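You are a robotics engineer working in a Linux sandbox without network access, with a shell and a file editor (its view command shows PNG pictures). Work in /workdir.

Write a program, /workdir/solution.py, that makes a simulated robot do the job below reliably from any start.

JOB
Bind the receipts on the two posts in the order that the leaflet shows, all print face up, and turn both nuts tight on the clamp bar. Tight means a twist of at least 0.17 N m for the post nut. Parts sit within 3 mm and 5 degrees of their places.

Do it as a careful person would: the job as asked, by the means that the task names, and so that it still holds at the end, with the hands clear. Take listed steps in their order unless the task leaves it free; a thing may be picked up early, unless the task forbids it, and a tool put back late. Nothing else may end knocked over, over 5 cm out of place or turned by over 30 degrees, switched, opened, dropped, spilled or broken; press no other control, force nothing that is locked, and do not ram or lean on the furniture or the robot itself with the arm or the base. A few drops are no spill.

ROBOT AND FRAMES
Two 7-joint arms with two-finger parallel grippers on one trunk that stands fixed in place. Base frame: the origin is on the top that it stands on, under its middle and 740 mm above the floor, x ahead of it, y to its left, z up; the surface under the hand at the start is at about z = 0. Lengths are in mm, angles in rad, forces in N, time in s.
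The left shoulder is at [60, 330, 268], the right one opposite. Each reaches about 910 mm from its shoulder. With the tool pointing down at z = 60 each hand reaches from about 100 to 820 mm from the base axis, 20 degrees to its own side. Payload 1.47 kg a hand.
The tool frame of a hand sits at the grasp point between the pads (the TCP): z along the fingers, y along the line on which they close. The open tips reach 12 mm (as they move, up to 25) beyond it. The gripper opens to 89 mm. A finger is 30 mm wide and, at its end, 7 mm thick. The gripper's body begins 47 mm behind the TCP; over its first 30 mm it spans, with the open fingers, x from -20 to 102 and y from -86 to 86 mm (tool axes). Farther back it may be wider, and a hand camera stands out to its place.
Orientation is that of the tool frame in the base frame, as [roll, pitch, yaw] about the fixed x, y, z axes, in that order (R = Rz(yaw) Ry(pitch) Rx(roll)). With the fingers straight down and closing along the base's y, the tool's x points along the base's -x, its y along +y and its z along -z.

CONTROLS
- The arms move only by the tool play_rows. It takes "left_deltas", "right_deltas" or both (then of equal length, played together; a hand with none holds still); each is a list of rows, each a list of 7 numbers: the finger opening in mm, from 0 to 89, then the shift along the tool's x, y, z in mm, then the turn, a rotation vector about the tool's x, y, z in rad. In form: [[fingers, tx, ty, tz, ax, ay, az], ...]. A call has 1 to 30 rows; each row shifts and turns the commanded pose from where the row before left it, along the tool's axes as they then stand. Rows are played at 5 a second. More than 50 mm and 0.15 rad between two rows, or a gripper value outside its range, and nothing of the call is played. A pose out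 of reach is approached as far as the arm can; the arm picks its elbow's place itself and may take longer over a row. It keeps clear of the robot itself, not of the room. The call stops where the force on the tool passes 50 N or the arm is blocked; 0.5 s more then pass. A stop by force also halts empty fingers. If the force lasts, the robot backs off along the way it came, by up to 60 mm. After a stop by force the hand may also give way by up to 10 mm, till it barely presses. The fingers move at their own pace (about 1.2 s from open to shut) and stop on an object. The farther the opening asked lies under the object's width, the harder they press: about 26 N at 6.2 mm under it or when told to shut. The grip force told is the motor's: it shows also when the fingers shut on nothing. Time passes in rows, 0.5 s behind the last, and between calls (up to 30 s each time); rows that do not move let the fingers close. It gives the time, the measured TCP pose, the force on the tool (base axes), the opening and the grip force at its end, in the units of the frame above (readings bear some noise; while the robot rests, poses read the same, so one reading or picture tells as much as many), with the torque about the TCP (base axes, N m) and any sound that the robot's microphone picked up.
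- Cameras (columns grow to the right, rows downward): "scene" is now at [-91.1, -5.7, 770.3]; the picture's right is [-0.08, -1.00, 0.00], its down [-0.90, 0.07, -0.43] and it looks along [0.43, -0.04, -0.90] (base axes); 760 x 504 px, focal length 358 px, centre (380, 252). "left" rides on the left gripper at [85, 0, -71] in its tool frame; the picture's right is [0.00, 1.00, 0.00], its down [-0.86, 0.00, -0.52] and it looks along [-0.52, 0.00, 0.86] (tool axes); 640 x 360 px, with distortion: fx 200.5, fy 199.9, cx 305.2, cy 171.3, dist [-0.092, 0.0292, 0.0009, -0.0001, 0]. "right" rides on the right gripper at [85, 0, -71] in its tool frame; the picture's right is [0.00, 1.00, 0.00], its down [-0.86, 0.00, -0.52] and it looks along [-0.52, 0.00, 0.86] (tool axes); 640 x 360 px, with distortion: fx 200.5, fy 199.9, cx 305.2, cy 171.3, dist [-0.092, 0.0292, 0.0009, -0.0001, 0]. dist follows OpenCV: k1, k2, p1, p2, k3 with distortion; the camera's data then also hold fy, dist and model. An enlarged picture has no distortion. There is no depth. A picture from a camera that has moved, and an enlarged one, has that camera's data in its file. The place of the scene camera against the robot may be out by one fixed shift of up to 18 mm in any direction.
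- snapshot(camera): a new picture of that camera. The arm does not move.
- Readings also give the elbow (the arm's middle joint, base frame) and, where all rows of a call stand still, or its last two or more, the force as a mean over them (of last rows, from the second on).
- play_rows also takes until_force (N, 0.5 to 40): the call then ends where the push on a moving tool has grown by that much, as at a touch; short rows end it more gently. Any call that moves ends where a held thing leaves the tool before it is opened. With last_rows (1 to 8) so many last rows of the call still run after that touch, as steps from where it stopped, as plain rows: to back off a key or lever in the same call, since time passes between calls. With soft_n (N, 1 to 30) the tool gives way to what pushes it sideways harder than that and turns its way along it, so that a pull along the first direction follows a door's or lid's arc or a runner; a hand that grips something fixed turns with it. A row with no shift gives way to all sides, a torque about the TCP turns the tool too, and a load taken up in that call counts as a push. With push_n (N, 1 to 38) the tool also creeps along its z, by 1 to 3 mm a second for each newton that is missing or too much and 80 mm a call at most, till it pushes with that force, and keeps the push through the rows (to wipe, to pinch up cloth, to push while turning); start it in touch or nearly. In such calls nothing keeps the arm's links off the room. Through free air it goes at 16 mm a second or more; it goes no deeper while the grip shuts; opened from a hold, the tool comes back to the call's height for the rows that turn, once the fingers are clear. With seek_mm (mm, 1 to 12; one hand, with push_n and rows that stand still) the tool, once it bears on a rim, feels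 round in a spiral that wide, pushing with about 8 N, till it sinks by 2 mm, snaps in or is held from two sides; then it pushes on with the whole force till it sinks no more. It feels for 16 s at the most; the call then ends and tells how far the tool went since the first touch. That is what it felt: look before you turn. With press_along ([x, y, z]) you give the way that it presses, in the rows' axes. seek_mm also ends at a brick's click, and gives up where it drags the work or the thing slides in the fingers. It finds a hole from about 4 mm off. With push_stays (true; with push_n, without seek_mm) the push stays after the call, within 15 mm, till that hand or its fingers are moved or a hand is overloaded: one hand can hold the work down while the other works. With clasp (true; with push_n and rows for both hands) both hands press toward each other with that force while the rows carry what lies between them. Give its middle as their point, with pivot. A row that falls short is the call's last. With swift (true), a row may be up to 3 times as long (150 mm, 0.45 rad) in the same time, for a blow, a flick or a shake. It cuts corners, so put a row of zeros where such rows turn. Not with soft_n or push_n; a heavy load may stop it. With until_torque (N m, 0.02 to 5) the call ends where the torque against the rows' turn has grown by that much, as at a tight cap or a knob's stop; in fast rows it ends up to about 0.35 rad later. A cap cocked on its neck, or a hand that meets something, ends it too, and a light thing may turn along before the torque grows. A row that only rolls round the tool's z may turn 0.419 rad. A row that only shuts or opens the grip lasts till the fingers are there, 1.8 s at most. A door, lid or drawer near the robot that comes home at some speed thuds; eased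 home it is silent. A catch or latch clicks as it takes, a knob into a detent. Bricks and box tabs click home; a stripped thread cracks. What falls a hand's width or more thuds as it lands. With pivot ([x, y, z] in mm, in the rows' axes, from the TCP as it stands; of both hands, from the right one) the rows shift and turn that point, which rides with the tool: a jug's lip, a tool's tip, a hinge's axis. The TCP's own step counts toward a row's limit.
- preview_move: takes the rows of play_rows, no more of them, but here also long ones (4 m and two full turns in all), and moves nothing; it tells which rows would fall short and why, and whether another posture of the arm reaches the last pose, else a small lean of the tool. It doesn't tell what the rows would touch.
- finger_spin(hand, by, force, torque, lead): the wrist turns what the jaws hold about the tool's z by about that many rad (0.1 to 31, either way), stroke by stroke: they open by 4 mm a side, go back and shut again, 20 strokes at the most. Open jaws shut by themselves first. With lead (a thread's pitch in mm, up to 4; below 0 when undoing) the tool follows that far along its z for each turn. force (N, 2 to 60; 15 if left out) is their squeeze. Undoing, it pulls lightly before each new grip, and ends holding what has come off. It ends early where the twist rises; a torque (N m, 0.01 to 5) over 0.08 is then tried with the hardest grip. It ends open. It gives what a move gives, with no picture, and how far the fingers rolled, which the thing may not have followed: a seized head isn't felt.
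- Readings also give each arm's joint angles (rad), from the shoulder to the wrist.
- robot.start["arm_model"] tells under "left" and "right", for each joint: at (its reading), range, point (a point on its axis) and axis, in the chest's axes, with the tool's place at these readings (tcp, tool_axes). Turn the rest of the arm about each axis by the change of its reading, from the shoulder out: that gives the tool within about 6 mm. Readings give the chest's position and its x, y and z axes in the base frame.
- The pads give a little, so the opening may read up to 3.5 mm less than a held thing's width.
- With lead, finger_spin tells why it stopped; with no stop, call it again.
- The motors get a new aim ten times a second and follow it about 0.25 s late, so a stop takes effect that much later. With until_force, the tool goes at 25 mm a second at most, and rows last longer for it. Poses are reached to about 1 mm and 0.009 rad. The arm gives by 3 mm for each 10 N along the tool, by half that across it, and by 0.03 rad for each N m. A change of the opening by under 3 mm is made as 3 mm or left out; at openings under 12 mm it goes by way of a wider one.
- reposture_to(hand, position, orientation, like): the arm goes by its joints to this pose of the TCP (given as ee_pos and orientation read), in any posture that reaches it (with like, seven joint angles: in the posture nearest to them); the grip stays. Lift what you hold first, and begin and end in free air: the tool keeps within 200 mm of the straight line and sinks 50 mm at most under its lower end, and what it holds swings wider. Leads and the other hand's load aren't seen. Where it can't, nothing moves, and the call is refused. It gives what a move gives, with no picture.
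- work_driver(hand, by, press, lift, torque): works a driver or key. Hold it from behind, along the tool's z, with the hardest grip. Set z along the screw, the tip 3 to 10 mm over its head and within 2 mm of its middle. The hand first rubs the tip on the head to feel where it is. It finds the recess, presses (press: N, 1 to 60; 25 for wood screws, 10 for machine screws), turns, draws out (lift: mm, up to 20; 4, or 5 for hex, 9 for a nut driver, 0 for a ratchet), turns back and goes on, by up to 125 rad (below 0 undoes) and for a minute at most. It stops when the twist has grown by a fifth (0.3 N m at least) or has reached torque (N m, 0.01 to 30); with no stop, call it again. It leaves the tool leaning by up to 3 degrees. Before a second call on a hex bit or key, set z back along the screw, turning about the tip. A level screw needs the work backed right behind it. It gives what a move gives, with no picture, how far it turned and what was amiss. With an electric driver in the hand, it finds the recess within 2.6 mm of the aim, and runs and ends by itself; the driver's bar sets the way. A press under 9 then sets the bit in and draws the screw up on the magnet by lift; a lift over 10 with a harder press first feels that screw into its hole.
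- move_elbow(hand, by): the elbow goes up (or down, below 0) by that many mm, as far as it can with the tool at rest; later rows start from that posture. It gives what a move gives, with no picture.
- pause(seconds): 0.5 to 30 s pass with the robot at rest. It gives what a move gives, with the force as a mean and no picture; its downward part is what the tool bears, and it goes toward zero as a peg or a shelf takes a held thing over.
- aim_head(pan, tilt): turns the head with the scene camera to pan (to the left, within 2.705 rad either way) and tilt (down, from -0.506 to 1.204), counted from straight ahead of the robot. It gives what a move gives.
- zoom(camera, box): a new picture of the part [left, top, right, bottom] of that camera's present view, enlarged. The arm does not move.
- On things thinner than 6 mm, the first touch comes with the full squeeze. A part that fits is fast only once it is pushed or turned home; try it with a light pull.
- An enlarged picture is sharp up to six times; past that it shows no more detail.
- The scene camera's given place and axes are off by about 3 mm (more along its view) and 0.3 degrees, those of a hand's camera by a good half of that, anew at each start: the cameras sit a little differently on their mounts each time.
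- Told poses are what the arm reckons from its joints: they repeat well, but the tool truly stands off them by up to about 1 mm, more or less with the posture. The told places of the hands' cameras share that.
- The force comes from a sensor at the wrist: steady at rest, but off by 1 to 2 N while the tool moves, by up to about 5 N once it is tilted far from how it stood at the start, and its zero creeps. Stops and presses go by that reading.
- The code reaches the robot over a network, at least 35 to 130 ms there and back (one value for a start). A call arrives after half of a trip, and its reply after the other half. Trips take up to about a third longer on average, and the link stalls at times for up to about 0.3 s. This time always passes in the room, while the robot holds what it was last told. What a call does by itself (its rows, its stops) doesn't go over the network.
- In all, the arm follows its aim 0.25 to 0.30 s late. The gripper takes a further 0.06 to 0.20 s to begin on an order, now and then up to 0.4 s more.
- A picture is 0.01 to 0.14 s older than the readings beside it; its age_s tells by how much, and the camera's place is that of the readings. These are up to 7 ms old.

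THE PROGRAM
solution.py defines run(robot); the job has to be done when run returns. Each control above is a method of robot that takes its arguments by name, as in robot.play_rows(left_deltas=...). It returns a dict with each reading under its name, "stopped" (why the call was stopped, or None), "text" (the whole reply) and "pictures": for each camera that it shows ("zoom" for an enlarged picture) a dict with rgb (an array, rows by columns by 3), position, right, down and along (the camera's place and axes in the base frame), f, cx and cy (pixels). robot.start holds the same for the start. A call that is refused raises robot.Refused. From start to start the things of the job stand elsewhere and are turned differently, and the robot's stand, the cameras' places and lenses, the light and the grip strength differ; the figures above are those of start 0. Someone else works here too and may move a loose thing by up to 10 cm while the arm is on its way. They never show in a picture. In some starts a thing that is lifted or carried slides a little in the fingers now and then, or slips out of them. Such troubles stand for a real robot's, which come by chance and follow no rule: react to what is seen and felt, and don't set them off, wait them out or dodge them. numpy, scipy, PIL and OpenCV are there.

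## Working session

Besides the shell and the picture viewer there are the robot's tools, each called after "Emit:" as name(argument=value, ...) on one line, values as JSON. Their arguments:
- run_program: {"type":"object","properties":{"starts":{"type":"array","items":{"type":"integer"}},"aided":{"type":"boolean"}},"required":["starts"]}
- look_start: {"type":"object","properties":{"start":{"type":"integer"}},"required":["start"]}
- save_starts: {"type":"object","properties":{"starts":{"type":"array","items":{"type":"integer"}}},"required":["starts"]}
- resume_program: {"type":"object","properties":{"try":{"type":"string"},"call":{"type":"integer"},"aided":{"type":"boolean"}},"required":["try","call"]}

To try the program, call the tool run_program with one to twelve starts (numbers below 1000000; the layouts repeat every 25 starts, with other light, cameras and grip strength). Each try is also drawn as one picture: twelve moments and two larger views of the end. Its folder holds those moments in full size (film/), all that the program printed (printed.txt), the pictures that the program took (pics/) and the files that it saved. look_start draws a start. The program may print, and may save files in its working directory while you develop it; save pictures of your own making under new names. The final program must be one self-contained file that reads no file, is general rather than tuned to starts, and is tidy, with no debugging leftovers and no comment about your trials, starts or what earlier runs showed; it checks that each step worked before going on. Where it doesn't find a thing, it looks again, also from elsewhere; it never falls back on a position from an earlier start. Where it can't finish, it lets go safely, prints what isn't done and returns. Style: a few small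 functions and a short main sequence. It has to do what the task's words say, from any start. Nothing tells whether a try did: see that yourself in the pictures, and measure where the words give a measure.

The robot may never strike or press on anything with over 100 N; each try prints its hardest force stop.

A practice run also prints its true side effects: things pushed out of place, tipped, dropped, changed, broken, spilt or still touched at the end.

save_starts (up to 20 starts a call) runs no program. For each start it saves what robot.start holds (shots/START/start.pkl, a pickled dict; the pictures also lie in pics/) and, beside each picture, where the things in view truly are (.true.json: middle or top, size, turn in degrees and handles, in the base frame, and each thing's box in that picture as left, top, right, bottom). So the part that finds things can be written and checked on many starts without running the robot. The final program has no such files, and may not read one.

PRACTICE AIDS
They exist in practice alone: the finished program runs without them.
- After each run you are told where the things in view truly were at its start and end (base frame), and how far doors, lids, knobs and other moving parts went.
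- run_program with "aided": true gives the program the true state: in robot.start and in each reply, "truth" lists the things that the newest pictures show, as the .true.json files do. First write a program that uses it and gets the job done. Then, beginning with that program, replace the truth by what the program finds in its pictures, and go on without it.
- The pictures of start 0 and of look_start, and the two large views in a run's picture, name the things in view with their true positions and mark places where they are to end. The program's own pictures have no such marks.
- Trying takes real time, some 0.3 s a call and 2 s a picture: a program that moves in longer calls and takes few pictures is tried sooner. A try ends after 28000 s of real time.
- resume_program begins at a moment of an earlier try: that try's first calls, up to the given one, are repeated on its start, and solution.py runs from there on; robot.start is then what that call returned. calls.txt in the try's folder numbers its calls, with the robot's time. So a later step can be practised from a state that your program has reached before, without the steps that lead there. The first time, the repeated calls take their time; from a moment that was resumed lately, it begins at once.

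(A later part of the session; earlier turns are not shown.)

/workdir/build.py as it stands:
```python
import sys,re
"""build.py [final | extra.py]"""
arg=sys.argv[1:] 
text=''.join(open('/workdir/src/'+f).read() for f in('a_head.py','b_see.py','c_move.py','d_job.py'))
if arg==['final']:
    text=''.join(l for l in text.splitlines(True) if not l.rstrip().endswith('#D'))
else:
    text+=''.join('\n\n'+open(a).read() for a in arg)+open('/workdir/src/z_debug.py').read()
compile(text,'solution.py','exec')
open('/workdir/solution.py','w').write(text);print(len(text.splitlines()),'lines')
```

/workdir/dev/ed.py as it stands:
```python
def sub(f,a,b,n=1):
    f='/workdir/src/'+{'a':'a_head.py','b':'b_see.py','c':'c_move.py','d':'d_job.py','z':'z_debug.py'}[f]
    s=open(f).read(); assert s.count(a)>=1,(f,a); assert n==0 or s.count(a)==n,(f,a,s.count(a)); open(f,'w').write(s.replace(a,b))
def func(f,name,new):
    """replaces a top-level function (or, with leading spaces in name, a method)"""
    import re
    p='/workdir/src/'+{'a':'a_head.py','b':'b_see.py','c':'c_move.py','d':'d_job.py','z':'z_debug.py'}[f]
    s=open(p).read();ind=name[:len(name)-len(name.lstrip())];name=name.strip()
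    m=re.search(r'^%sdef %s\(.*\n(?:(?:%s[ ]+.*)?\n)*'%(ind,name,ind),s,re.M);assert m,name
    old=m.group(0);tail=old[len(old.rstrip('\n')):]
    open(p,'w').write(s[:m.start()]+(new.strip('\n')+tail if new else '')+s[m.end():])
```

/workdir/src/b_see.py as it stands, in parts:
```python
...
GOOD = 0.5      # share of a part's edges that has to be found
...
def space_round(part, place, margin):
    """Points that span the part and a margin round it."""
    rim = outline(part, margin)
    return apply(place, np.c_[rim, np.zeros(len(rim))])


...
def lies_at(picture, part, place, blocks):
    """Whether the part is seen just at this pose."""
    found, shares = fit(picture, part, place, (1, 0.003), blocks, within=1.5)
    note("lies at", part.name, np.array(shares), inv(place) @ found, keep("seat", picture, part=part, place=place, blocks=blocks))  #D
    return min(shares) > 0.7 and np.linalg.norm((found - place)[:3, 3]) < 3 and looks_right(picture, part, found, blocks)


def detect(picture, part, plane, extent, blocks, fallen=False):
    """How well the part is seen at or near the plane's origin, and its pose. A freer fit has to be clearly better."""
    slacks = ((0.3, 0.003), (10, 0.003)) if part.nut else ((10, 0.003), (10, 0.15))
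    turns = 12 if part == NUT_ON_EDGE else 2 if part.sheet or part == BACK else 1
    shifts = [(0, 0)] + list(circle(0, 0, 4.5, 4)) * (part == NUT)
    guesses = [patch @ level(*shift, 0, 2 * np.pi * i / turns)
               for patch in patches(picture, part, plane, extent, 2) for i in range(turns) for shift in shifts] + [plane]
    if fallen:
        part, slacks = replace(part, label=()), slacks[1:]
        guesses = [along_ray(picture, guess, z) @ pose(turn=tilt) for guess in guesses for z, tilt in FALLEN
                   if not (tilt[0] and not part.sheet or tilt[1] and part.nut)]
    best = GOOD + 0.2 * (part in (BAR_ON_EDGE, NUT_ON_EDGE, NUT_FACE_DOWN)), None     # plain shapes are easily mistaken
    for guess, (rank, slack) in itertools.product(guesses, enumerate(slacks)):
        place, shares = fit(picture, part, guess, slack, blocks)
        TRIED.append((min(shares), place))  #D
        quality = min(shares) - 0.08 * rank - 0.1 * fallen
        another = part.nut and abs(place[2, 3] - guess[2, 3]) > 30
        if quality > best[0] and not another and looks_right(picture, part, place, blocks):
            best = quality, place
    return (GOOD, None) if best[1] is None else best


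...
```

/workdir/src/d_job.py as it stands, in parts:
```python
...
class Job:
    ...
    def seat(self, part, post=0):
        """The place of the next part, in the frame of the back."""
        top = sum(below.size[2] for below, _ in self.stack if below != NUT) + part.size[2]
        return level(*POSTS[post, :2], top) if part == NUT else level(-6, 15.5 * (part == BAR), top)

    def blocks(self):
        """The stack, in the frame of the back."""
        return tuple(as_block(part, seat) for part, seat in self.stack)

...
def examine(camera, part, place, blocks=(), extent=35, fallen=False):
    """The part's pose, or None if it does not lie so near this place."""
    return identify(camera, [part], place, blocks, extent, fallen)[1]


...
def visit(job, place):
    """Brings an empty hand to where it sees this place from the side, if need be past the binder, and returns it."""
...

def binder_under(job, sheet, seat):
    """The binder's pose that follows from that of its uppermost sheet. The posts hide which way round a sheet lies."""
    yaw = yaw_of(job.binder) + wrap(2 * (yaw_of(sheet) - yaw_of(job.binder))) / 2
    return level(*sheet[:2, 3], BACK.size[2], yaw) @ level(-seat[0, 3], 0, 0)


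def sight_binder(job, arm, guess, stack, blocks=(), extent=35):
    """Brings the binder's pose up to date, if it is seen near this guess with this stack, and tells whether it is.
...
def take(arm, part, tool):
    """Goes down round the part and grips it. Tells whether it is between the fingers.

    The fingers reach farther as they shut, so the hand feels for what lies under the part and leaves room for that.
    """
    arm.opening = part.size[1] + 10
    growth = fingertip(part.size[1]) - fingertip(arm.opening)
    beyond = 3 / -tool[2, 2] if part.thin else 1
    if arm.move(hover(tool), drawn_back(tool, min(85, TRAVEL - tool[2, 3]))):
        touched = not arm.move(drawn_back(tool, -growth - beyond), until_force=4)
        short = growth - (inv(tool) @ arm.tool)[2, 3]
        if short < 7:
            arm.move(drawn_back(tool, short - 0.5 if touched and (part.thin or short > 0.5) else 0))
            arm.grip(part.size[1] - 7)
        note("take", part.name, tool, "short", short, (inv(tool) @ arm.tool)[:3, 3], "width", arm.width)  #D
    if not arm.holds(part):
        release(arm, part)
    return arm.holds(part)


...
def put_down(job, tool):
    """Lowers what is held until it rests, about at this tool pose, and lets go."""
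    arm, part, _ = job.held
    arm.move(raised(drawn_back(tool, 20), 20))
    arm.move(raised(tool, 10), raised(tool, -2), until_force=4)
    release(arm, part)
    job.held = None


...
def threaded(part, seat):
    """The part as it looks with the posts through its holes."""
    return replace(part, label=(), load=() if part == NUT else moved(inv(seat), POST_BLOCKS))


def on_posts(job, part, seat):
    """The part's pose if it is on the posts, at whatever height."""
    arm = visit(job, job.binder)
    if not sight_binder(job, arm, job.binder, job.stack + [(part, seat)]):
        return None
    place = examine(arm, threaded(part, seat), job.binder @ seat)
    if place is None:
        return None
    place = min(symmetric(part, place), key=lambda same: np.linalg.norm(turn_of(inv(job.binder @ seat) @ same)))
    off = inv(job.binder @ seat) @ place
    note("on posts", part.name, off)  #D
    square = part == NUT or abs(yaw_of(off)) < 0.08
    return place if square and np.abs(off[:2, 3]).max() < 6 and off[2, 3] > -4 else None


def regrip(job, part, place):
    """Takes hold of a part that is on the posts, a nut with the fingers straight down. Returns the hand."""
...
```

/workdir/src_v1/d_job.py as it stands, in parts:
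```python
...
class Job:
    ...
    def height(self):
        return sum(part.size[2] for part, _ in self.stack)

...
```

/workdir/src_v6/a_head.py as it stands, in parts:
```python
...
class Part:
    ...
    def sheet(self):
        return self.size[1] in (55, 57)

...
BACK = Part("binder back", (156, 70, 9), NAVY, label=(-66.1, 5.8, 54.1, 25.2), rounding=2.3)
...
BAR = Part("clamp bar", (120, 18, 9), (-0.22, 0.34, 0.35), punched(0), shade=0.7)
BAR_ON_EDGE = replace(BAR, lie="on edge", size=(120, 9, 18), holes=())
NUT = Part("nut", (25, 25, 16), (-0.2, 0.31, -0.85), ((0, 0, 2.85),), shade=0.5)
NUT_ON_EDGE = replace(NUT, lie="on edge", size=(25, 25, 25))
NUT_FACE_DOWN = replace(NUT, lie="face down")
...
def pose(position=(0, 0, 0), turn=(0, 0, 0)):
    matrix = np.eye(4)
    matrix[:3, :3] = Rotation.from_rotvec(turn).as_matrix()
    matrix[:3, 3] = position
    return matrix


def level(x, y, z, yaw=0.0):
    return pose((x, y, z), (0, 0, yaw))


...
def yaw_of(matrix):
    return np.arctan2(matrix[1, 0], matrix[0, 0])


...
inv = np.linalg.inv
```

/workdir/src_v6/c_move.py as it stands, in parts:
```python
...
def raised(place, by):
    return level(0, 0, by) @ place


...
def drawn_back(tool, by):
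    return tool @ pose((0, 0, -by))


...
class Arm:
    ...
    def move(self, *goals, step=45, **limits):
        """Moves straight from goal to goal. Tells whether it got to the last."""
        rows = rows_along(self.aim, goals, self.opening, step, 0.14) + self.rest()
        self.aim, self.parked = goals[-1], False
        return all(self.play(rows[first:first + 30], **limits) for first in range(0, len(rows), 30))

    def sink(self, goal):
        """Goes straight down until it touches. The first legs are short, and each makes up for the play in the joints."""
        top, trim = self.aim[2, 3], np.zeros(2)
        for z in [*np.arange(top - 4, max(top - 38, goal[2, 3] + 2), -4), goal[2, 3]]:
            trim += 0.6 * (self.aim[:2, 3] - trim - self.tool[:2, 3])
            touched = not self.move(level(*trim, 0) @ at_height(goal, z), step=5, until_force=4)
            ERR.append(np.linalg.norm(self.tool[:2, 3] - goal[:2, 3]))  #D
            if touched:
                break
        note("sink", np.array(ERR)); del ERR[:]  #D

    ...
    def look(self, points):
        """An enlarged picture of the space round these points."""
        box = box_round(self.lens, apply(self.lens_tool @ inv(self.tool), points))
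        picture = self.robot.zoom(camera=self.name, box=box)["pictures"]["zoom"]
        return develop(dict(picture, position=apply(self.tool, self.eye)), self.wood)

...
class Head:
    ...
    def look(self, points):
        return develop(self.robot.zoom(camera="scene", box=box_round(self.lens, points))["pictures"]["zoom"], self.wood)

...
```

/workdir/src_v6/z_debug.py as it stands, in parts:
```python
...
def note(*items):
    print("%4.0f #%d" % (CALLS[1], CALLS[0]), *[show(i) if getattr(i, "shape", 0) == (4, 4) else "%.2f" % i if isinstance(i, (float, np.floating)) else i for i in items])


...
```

View /workdir/view/a.png

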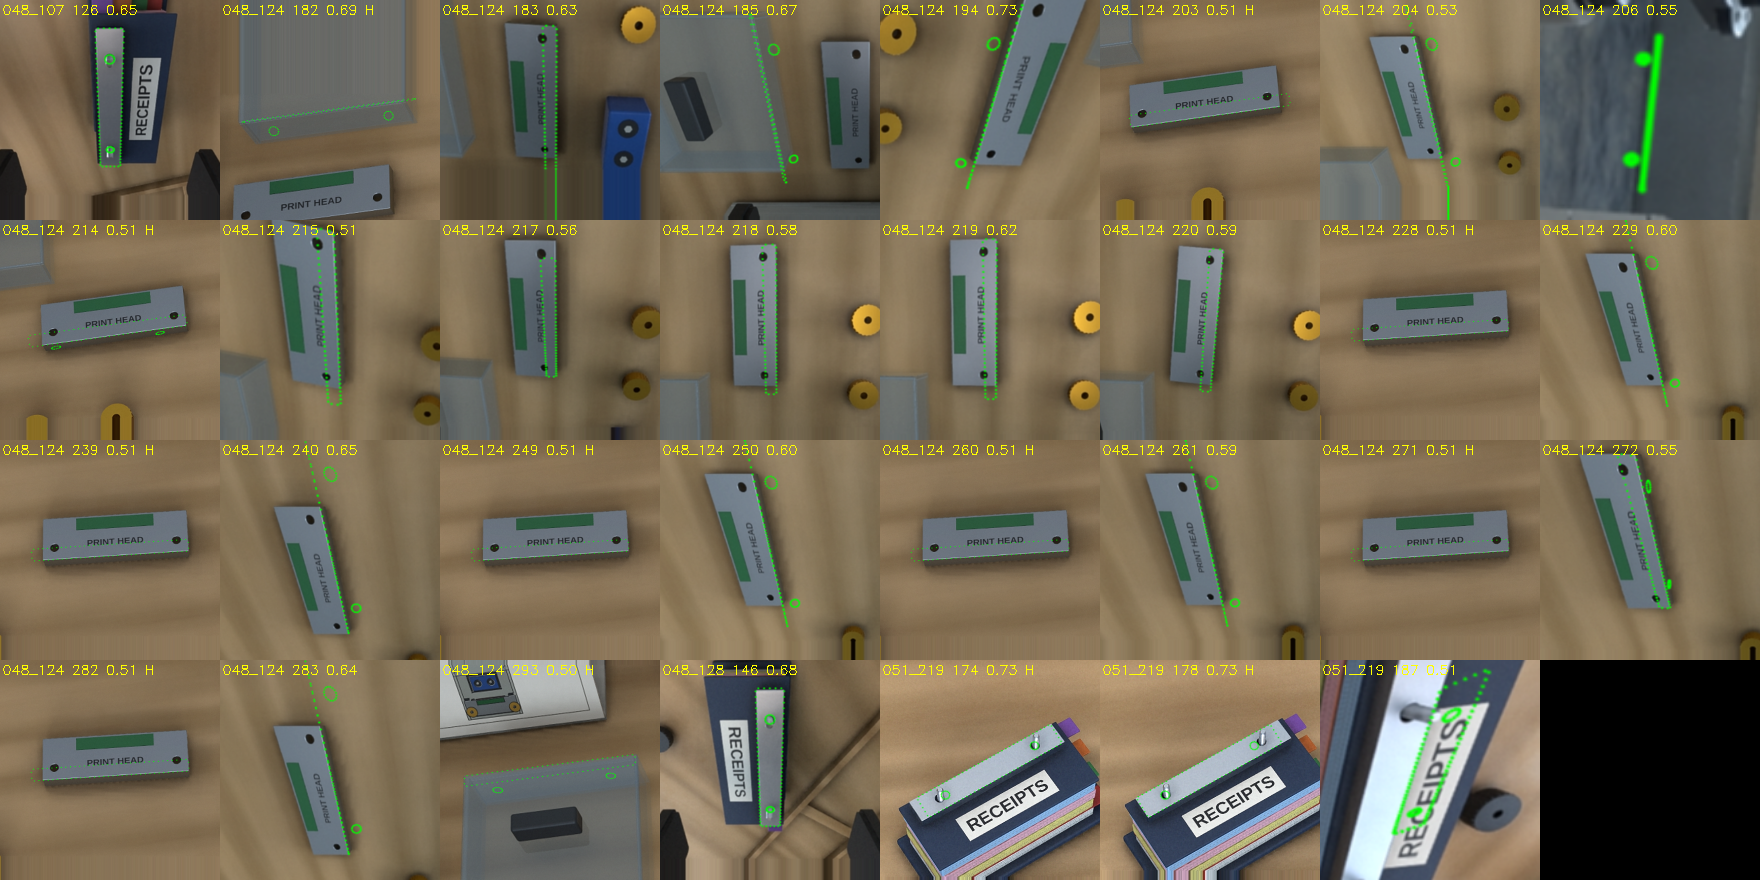

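```bash
cd /workdir && for d in runs/0[345]*; do [ -f $d/notes.txt ] && grep -E "examine clamp bar flat 0\.[5-8]" $d/notes.txt | grep -v None | sed "s/^/${d#runs/}/" ; done | grep -v 048_start124 | cut -c1-110
```

```text
048_start102 696 #512 examine clamp bar flat 0.78 [94.4 -151.0 -1.5 y30.9 t0.0] [] 127
048_start107 562 #459 examine clamp bar flat 0.82 [214.8 -21.9 38.1 y76.8 t86.0] [] 114
048_start107 581 #495 examine clamp bar flat 0.82 [214.6 -21.9 38.4 y76.9 t85.8] [] 120
048_start107 600 #531 examine clamp bar flat 0.65 [225.4 -28.5 77.3 y76.4 t0.0] [] 126
048_start110 543 #391 examine clamp bar flat 0.81 [421.9 -44.9 6.9 y87.2 t0.0] [] 104
048_start128 769 #558 examine clamp bar flat 0.68 [347.5 -123.3 77.4 y-132.9 t1.2] [] 146
048_start146 636 #485 examine clamp bar flat 0.88 [324.7 -312.4 7.3 y86.3 t0.0] [] 136
051_start211 620 #534 examine clamp bar flat 0.88 [188.9 -32.7 3.2 y71.7 t0.0] [] 172
051_start216 526 #445 examine clamp bar flat 0.81 [219.5 19.3 -1.9 y67.9 t0.0] [] 143
051_start216 563 #485 examine clamp bar flat 0.84 [283.0 26.4 85.8 y82.9 t0.0] [] 155
051_start219 503 #450 examine clamp bar flat 0.69 [111.4 -40.6 -0.8 y-88.2 t0.0] [] 142
051_start219 556 #504 examine clamp bar flat 0.84 [288.0 -48.0 84.2 y-63.9 t0.1] [] 161
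051_start219 632 #541 examine clamp bar flat 0.86 [289.3 -48.1 86.6 y-66.5 t0.0] [] 172
051_start219 638 #545 examine clamp bar flat 0.73 [323.9 -60.4 16.7 y-67.1 t12.0] [] 174
051_start219 652 #552 examine clamp bar flat 0.77 [323.0 -59.3 17.3 y-72.9 t18.2] [] 177
051_start219 652 #553 examine clamp bar flat 0.73 [322.2 -55.0 15.3 y-66.8 t12.3] [] 178
051_start219 652 #554 examine clamp bar flat 0.79 [324.4 -60.3 15.7 y-67.0 t12.2] [] 179
051_start219 652 #556 examine clamp bar flat 0.82 [302.4 -55.1 53.1 y-74.0 t16.3] [] 181
051_start219 683 #570 examine clamp bar flat 0.51 [222.7 -68.1 21.4 y-45.3 t23.7] [] 187
051_start223 501 #464 examine clamp bar flat 0.65 [393.2 -58.2 2.7 y-83.0 t0.0] [] 149
051_start224 668 #573 examine clamp bar flat 0.72 [335.8 -267.9 81.7 y1.3 t0.1] [] 180
```

```bash
cd /workdir && cat > dev/e.py <<'EOF'
from ed import *
sub('a', 'NUT = Part("nut", (25, 25, 16), (-0.2, 0.31, -0.85)', 'NUT = Part("nut", (25, 25, 16), (-0.23, 0.35, -0.8)')
sub('b', '''    best = GOOD + 0.2 * (part in (BAR_ON_EDGE, NUT_ON_EDGE, NUT_FACE_DOWN)), None     # plain shapes are easily mistaken
''', '''    plain = part in (BAR_ON_EDGE, NUT_ON_EDGE, NUT_FACE_DOWN) or fallen and part == BAR     # and so easily mistaken
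    best = GOOD + 0.2 * plain, None
''')
func('d', 'on_posts', '''def on_posts(job, part, seat):
    """The part's pose if it is on the posts, at whatever height."""
    arm = visit(job, job.binder)
    if not sight_binder(job, arm, job.binder, job.stack + [(part, seat)]):
        return None
    home = job.binder @ seat
    if lies_at(arm.look(space_round(part, home, 20)), threaded(part, seat), home, arm.blocks()):
        return home
    place = examine(arm, threaded(part, seat), home)
    if place is None:
        return None
    off = inv(home) @ facing(place, home)
    note("on posts", part.name, off)  #D
    square = part == NUT or abs(yaw_of(off)) < 0.08
    return home @ off if square and np.abs(off[:2, 3]).max() < 6 and off[2, 3] > -4 else None
''')
func('d', 'binder_under', '''def facing(place, like):
    """The pose of a part on the posts, which hide which way round it lies, turned to face as this one does."""
    return place @ level(0, 0, 0, np.pi * (place[:3, 0] @ like[:3, 0] < 0))


def binder_under(job, sheet, seat):
    """The binder's pose that follows from that of its uppermost sheet."""
    return level(*sheet[:2, 3], BACK.size[2], yaw_of(facing(sheet, job.binder))) @ level(-seat[0, 3], 0, 0)
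''')
sub('c', '''    def sink(self, goal):''', '''    def touches(self, goal):
        """Moves toward the goal, the last stretch slowly, and tells whether it touched something before."""
        way = goal[:3, 3] - self.aim[:3, 3]
        near = pose(-8 * way / np.linalg.norm(way)) @ goal
        return not (self.move(near, until_force=4) and self.move(goal, step=1.6, until_force=4))

    def sink(self, goal):''')
sub('d', "touched = not arm.move(drawn_back(tool, -growth - beyond), until_force=4)", "touched = arm.touches(drawn_back(tool, -growth - beyond))")
sub('d', '''    arm.move(raised(drawn_back(tool, 20), 20))
    arm.move(raised(tool, 10), raised(tool, -2), until_force=4)
''', '''    arm.move(raised(drawn_back(tool, 20), 20))
    if arm.move(raised(tool, 10), until_force=4):
        arm.touches(raised(tool, -2))
''')
EOF
(cd dev && python e.py); grep -h " posts \[" runs/051*/notes.txt | awk '{print $(NF-6)}' | sort -n | awk '{a[NR]=$1} END{for(i=1;i<=24;i++) printf "%s ",a[i]; print NR}'; for d in runs/051*; do grep -E " posts \[.*\] 0\.[56]" $d/notes.txt | sed "s/^/${d#runs/}/"; done
```

```text
0.50 0.50 0.50 0.50 0.50 0.50 0.50 0.50 0.50 0.50 0.50 0.50 0.50 0.50 0.50 0.51 0.51 0.51 0.53 0.53 0.54 0.54 0.55 0.55 404
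051_start201 256 #228 posts [0.67 1.  ] 0.67 [349.6 -121.4 9.8 y-85.9 t0.0] 71
051_start201 661 #573 posts [0.94 0.61] 0.61 [352.3 -121.1 7.9 y-84.6 t0.0] 168
051_start201 696 #604 posts [1.   0.15] 0.50 [352.3 -121.1 7.9 y-84.6 t0.0] 181
051_start201 699 #607 posts [0.94 0.17] 0.50 [352.3 -121.1 7.9 y-84.6 t0.0] 183
051_start202  71 #55 posts [0.69 0.94 0.97] 0.69 [305.0 -154.2 8.8 y-81.5 t0.2] 13
051_start202 235 #212 posts [0.78 0.67] 0.67 [301.4 -155.6 9.5 y-81.4 t0.0] 66
051_start202 431 #409 posts [0.6 1. ] 0.60 [303.2 -152.9 9.1 y-83.6 t0.0] 129
051_start202 474 #451 posts [0.53 0.83] 0.53 [302.8 -153.5 8.8 y-82.9 t0.0] 144
051_start202 695 #611 posts [0.62 0.83] 0.62 [304.1 -154.1 9.4 y-80.3 t0.0] 182
051_start202 732 #642 posts [1.   0.22] 0.50 [304.1 -154.1 9.4 y-80.3 t0.0] 195
051_start202 739 #655 posts [0.99 0.11] 0.50 [304.3 -152.0 9.3 y-81.6 t0.0] 200
051_start202 741 #658 posts [0.93 0.35] 0.50 [304.3 -152.0 9.3 y-81.6 t0.0] 202
051_start202 744 #668 posts [0.58 0.89] 0.58 [304.2 -154.0 8.8 y-83.7 t0.0] 205
051_start206 285 #236 posts [0.59 1.  ] 0.60 [299.3 -19.0 9.9 y94.8 t0.0] 71
051_start206 487 #424 posts [0.53 0.96] 0.53 [300.5 -18.3 9.1 y95.5 t0.0] 130
051_start206 796 #648 posts [1.   0.67] 0.67 [300.2 -18.0 8.2 y93.0 t0.0] 196
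051_start206 834 #682 posts [1.  0.5] 0.50 [300.2 -18.0 8.2 y93.0 t0.0] 209
051_start208 295 #234 posts [1.   0.58] 0.58 [241.8 -17.2 7.9 y39.4 t0.0] 72
051_start208 313 #254 posts [1.   0.54] 0.54 [241.3 -16.6 8.8 y39.3 t0.0] 79
051_start208 473 #399 posts [0.51 1.  ] 0.51 [239.8 -15.7 9.5 y38.4 t0.0] 121
051_start208 909 #741 posts [1.   0.68] 0.68 [241.0 -25.5 8.7 y47.0 t0.0] 214
051_start211 200 #159 posts [0.58 0.97] 0.58 [291.7 -57.3 9.3 y-90.6 t0.0] 48
051_start211 322 #250 posts [0.6  0.98] 0.60 [291.7 -56.8 9.7 y-90.0 t0.0] 77
051_start211 466 #388 posts [0.56 1.  ] 0.56 [292.0 -55.6 9.2 y-92.2 t0.0] 121
051_start211 521 #437 posts [0.59 0.71] 0.61 [293.2 -55.8 9.3 y-91.1 t0.1] 136
051_start211 525 #441 posts [0.28 0.06] 0.64 [294.3 -53.9 9.7 y-91.2 t0.0] 138
051_start211 695 #605 posts [0.53 1.  ] 0.55 [293.8 -56.0 8.9 y-92.6 t0.0] 196
051_start211 868 #711 posts [1.  0.5] 0.50 [294.6 -56.8 9.2 y-91.6 t0.0] 230
051_start211 874 #724 posts [0.5  0.94] 0.50 [294.9 -56.0 9.5 y-91.6 t0.1] 235
051_start211 881 #737 posts [0.51 0.83] 0.51 [294.2 -56.4 8.8 y-90.4 t0.0] 240
051_start212 692 #565 posts [1.   0.51] 0.51 [346.0 12.0 9.0 y-4.7 t0.0] 187
051_start213 221 #195 posts [0.92 0.62] 0.62 [307.6 43.1 9.4 y83.4 t0.0] 58
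051_start213 253 #216 posts [0.68 1.  ] 0.68 [306.3 43.6 9.7 y84.2 t0.1] 65
051_start213 278 #244 posts [0.79 0.62] 0.62 [308.1 44.0 9.3 y85.0 t0.0] 73
051_start213 329 #287 posts [0.9  0.58] 0.58 [307.1 43.1 9.3 y83.3 t0.0] 87
051_start213 454 #394 posts [1.   0.62] 0.62 [308.5 42.4 9.1 y84.5 t0.1] 116
051_start213 536 #458 posts [1.   0.58] 0.58 [307.5 44.1 10.0 y84.5 t0.0] 138
051_start213 602 #524 posts [1.   0.67] 0.67 [308.4 43.5 10.0 y84.6 t0.0] 160
051_start213 641 #555 posts [1.  0.5] 0.50 [308.4 43.5 10.0 y84.6 t0.0] 173
051_start213 648 #568 posts [0.68 1.  ] 0.68 [306.5 43.9 10.0 y84.5 t0.0] 178
051_start213 765 #624 posts [0.96 0.61] 0.61 [307.1 43.0 9.4 y83.3 t0.0] 183
051_start213 803 #665 posts [1.   0.56] 0.56 [306.9 43.5 9.4 y83.9 t0.0] 195
051_start216 235 #184 posts [0.68 1.  ] 0.68 [303.3 31.1 10.1 y81.8 t0.0] 54
051_start216 290 #233 posts [0.25 1.  ] 0.50 [304.7 30.3 9.2 y83.0 t0.0] 69
051_start216 720 #626 posts [1.   0.67] 0.67 [305.1 30.7 9.3 y83.1 t0.0] 192
051_start219 240 #199 posts [0.95 0.62] 0.62 [273.1 -62.7 8.5 y-64.2 t0.0] 57
051_start219 542 #489 posts [0.87 0.65] 0.65 [275.1 -62.9 7.8 y-63.7 t0.0] 153
051_start2191002 #811 posts [1.   0.61] 0.61 [273.5 -62.4 8.9 y-66.0 t0.0] 243
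051_start222 561 #472 posts [0.55 1.  ] 0.55 [293.3 33.5 9.3 y101.8 t0.0] 146
051_start222 599 #495 posts [0.44 1.  ] 0.50 [295.2 33.8 10.1 y100.8 t0.0] 153
051_start222 839 #708 posts [1.   0.58] 0.58 [290.0 33.2 9.7 y99.6 t0.0] 223
051_start222 942 #805 posts [0.58 0.94] 0.58 [289.3 33.4 8.9 y99.6 t0.0] 258
051_start2221096 #892 posts [1.   0.61] 0.61 [289.8 32.5 9.5 y99.6 t0.0] 276
051_start223 376 #333 posts [0.91 0.5 ] 0.54 [325.7 -17.1 9.0 y-87.7 t0.0] 101
051_start223 420 #374 posts [0.61 1.  ] 0.67 [325.0 -17.3 8.5 y-88.4 t0.0] 113
051_start223 526 #482 posts [0.31 0.75] 0.50 [325.0 -17.9 8.7 y-87.8 t0.0] 153
051_start223 556 #510 posts [0.87 0.59] 0.59 [327.1 -18.1 10.0 y-89.4 t0.0] 164
051_start223 632 #632 posts [1.   0.56] 0.56 [327.9 -18.9 8.5 y-89.4 t0.0] 181
051_start223 701 #668 posts [0.93 0.47] 0.50 [327.9 -18.9 8.5 y-89.4 t0.0] 195
051_start223 707 #681 posts [0.34 0.89] 0.50 [328.0 -19.4 8.7 y-89.4 t0.1] 200
051_start223 714 #694 posts [0.57 0.94] 0.57 [327.4 -19.4 8.9 y-89.3 t0.0] 205
051_start223 830 #750 posts [1.  0.6] 0.69 [328.6 -17.5 9.0 y-89.6 t0.0] 210
051_start223 868 #781 posts [1.   0.25] 0.50 [328.6 -17.5 9.0 y-89.6 t0.0] 223
051_start223 870 #784 posts [1.   0.61] 0.61 [328.6 -18.5 9.0 y-89.6 t0.0] 225
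```

```bash
cd /workdir && cat > dev/e.py <<'EOF'
from ed import *
sub('d', '''            arm.move(drawn_back(tool, short - 0.5 if touched and (part.thin or short > 0.5) else 0))
''', '''            ready = drawn_back(tool, short - 0.5 if touched and (part.thin or short > 0.5) else 0)
            if not arm.move(ready):     # fingers that come off the top may stop the move
                arm.move(ready)
''')
EOF
(cd dev && python e.py) && python build.py && python -c "import solution"
```

```text
1569 lines
```

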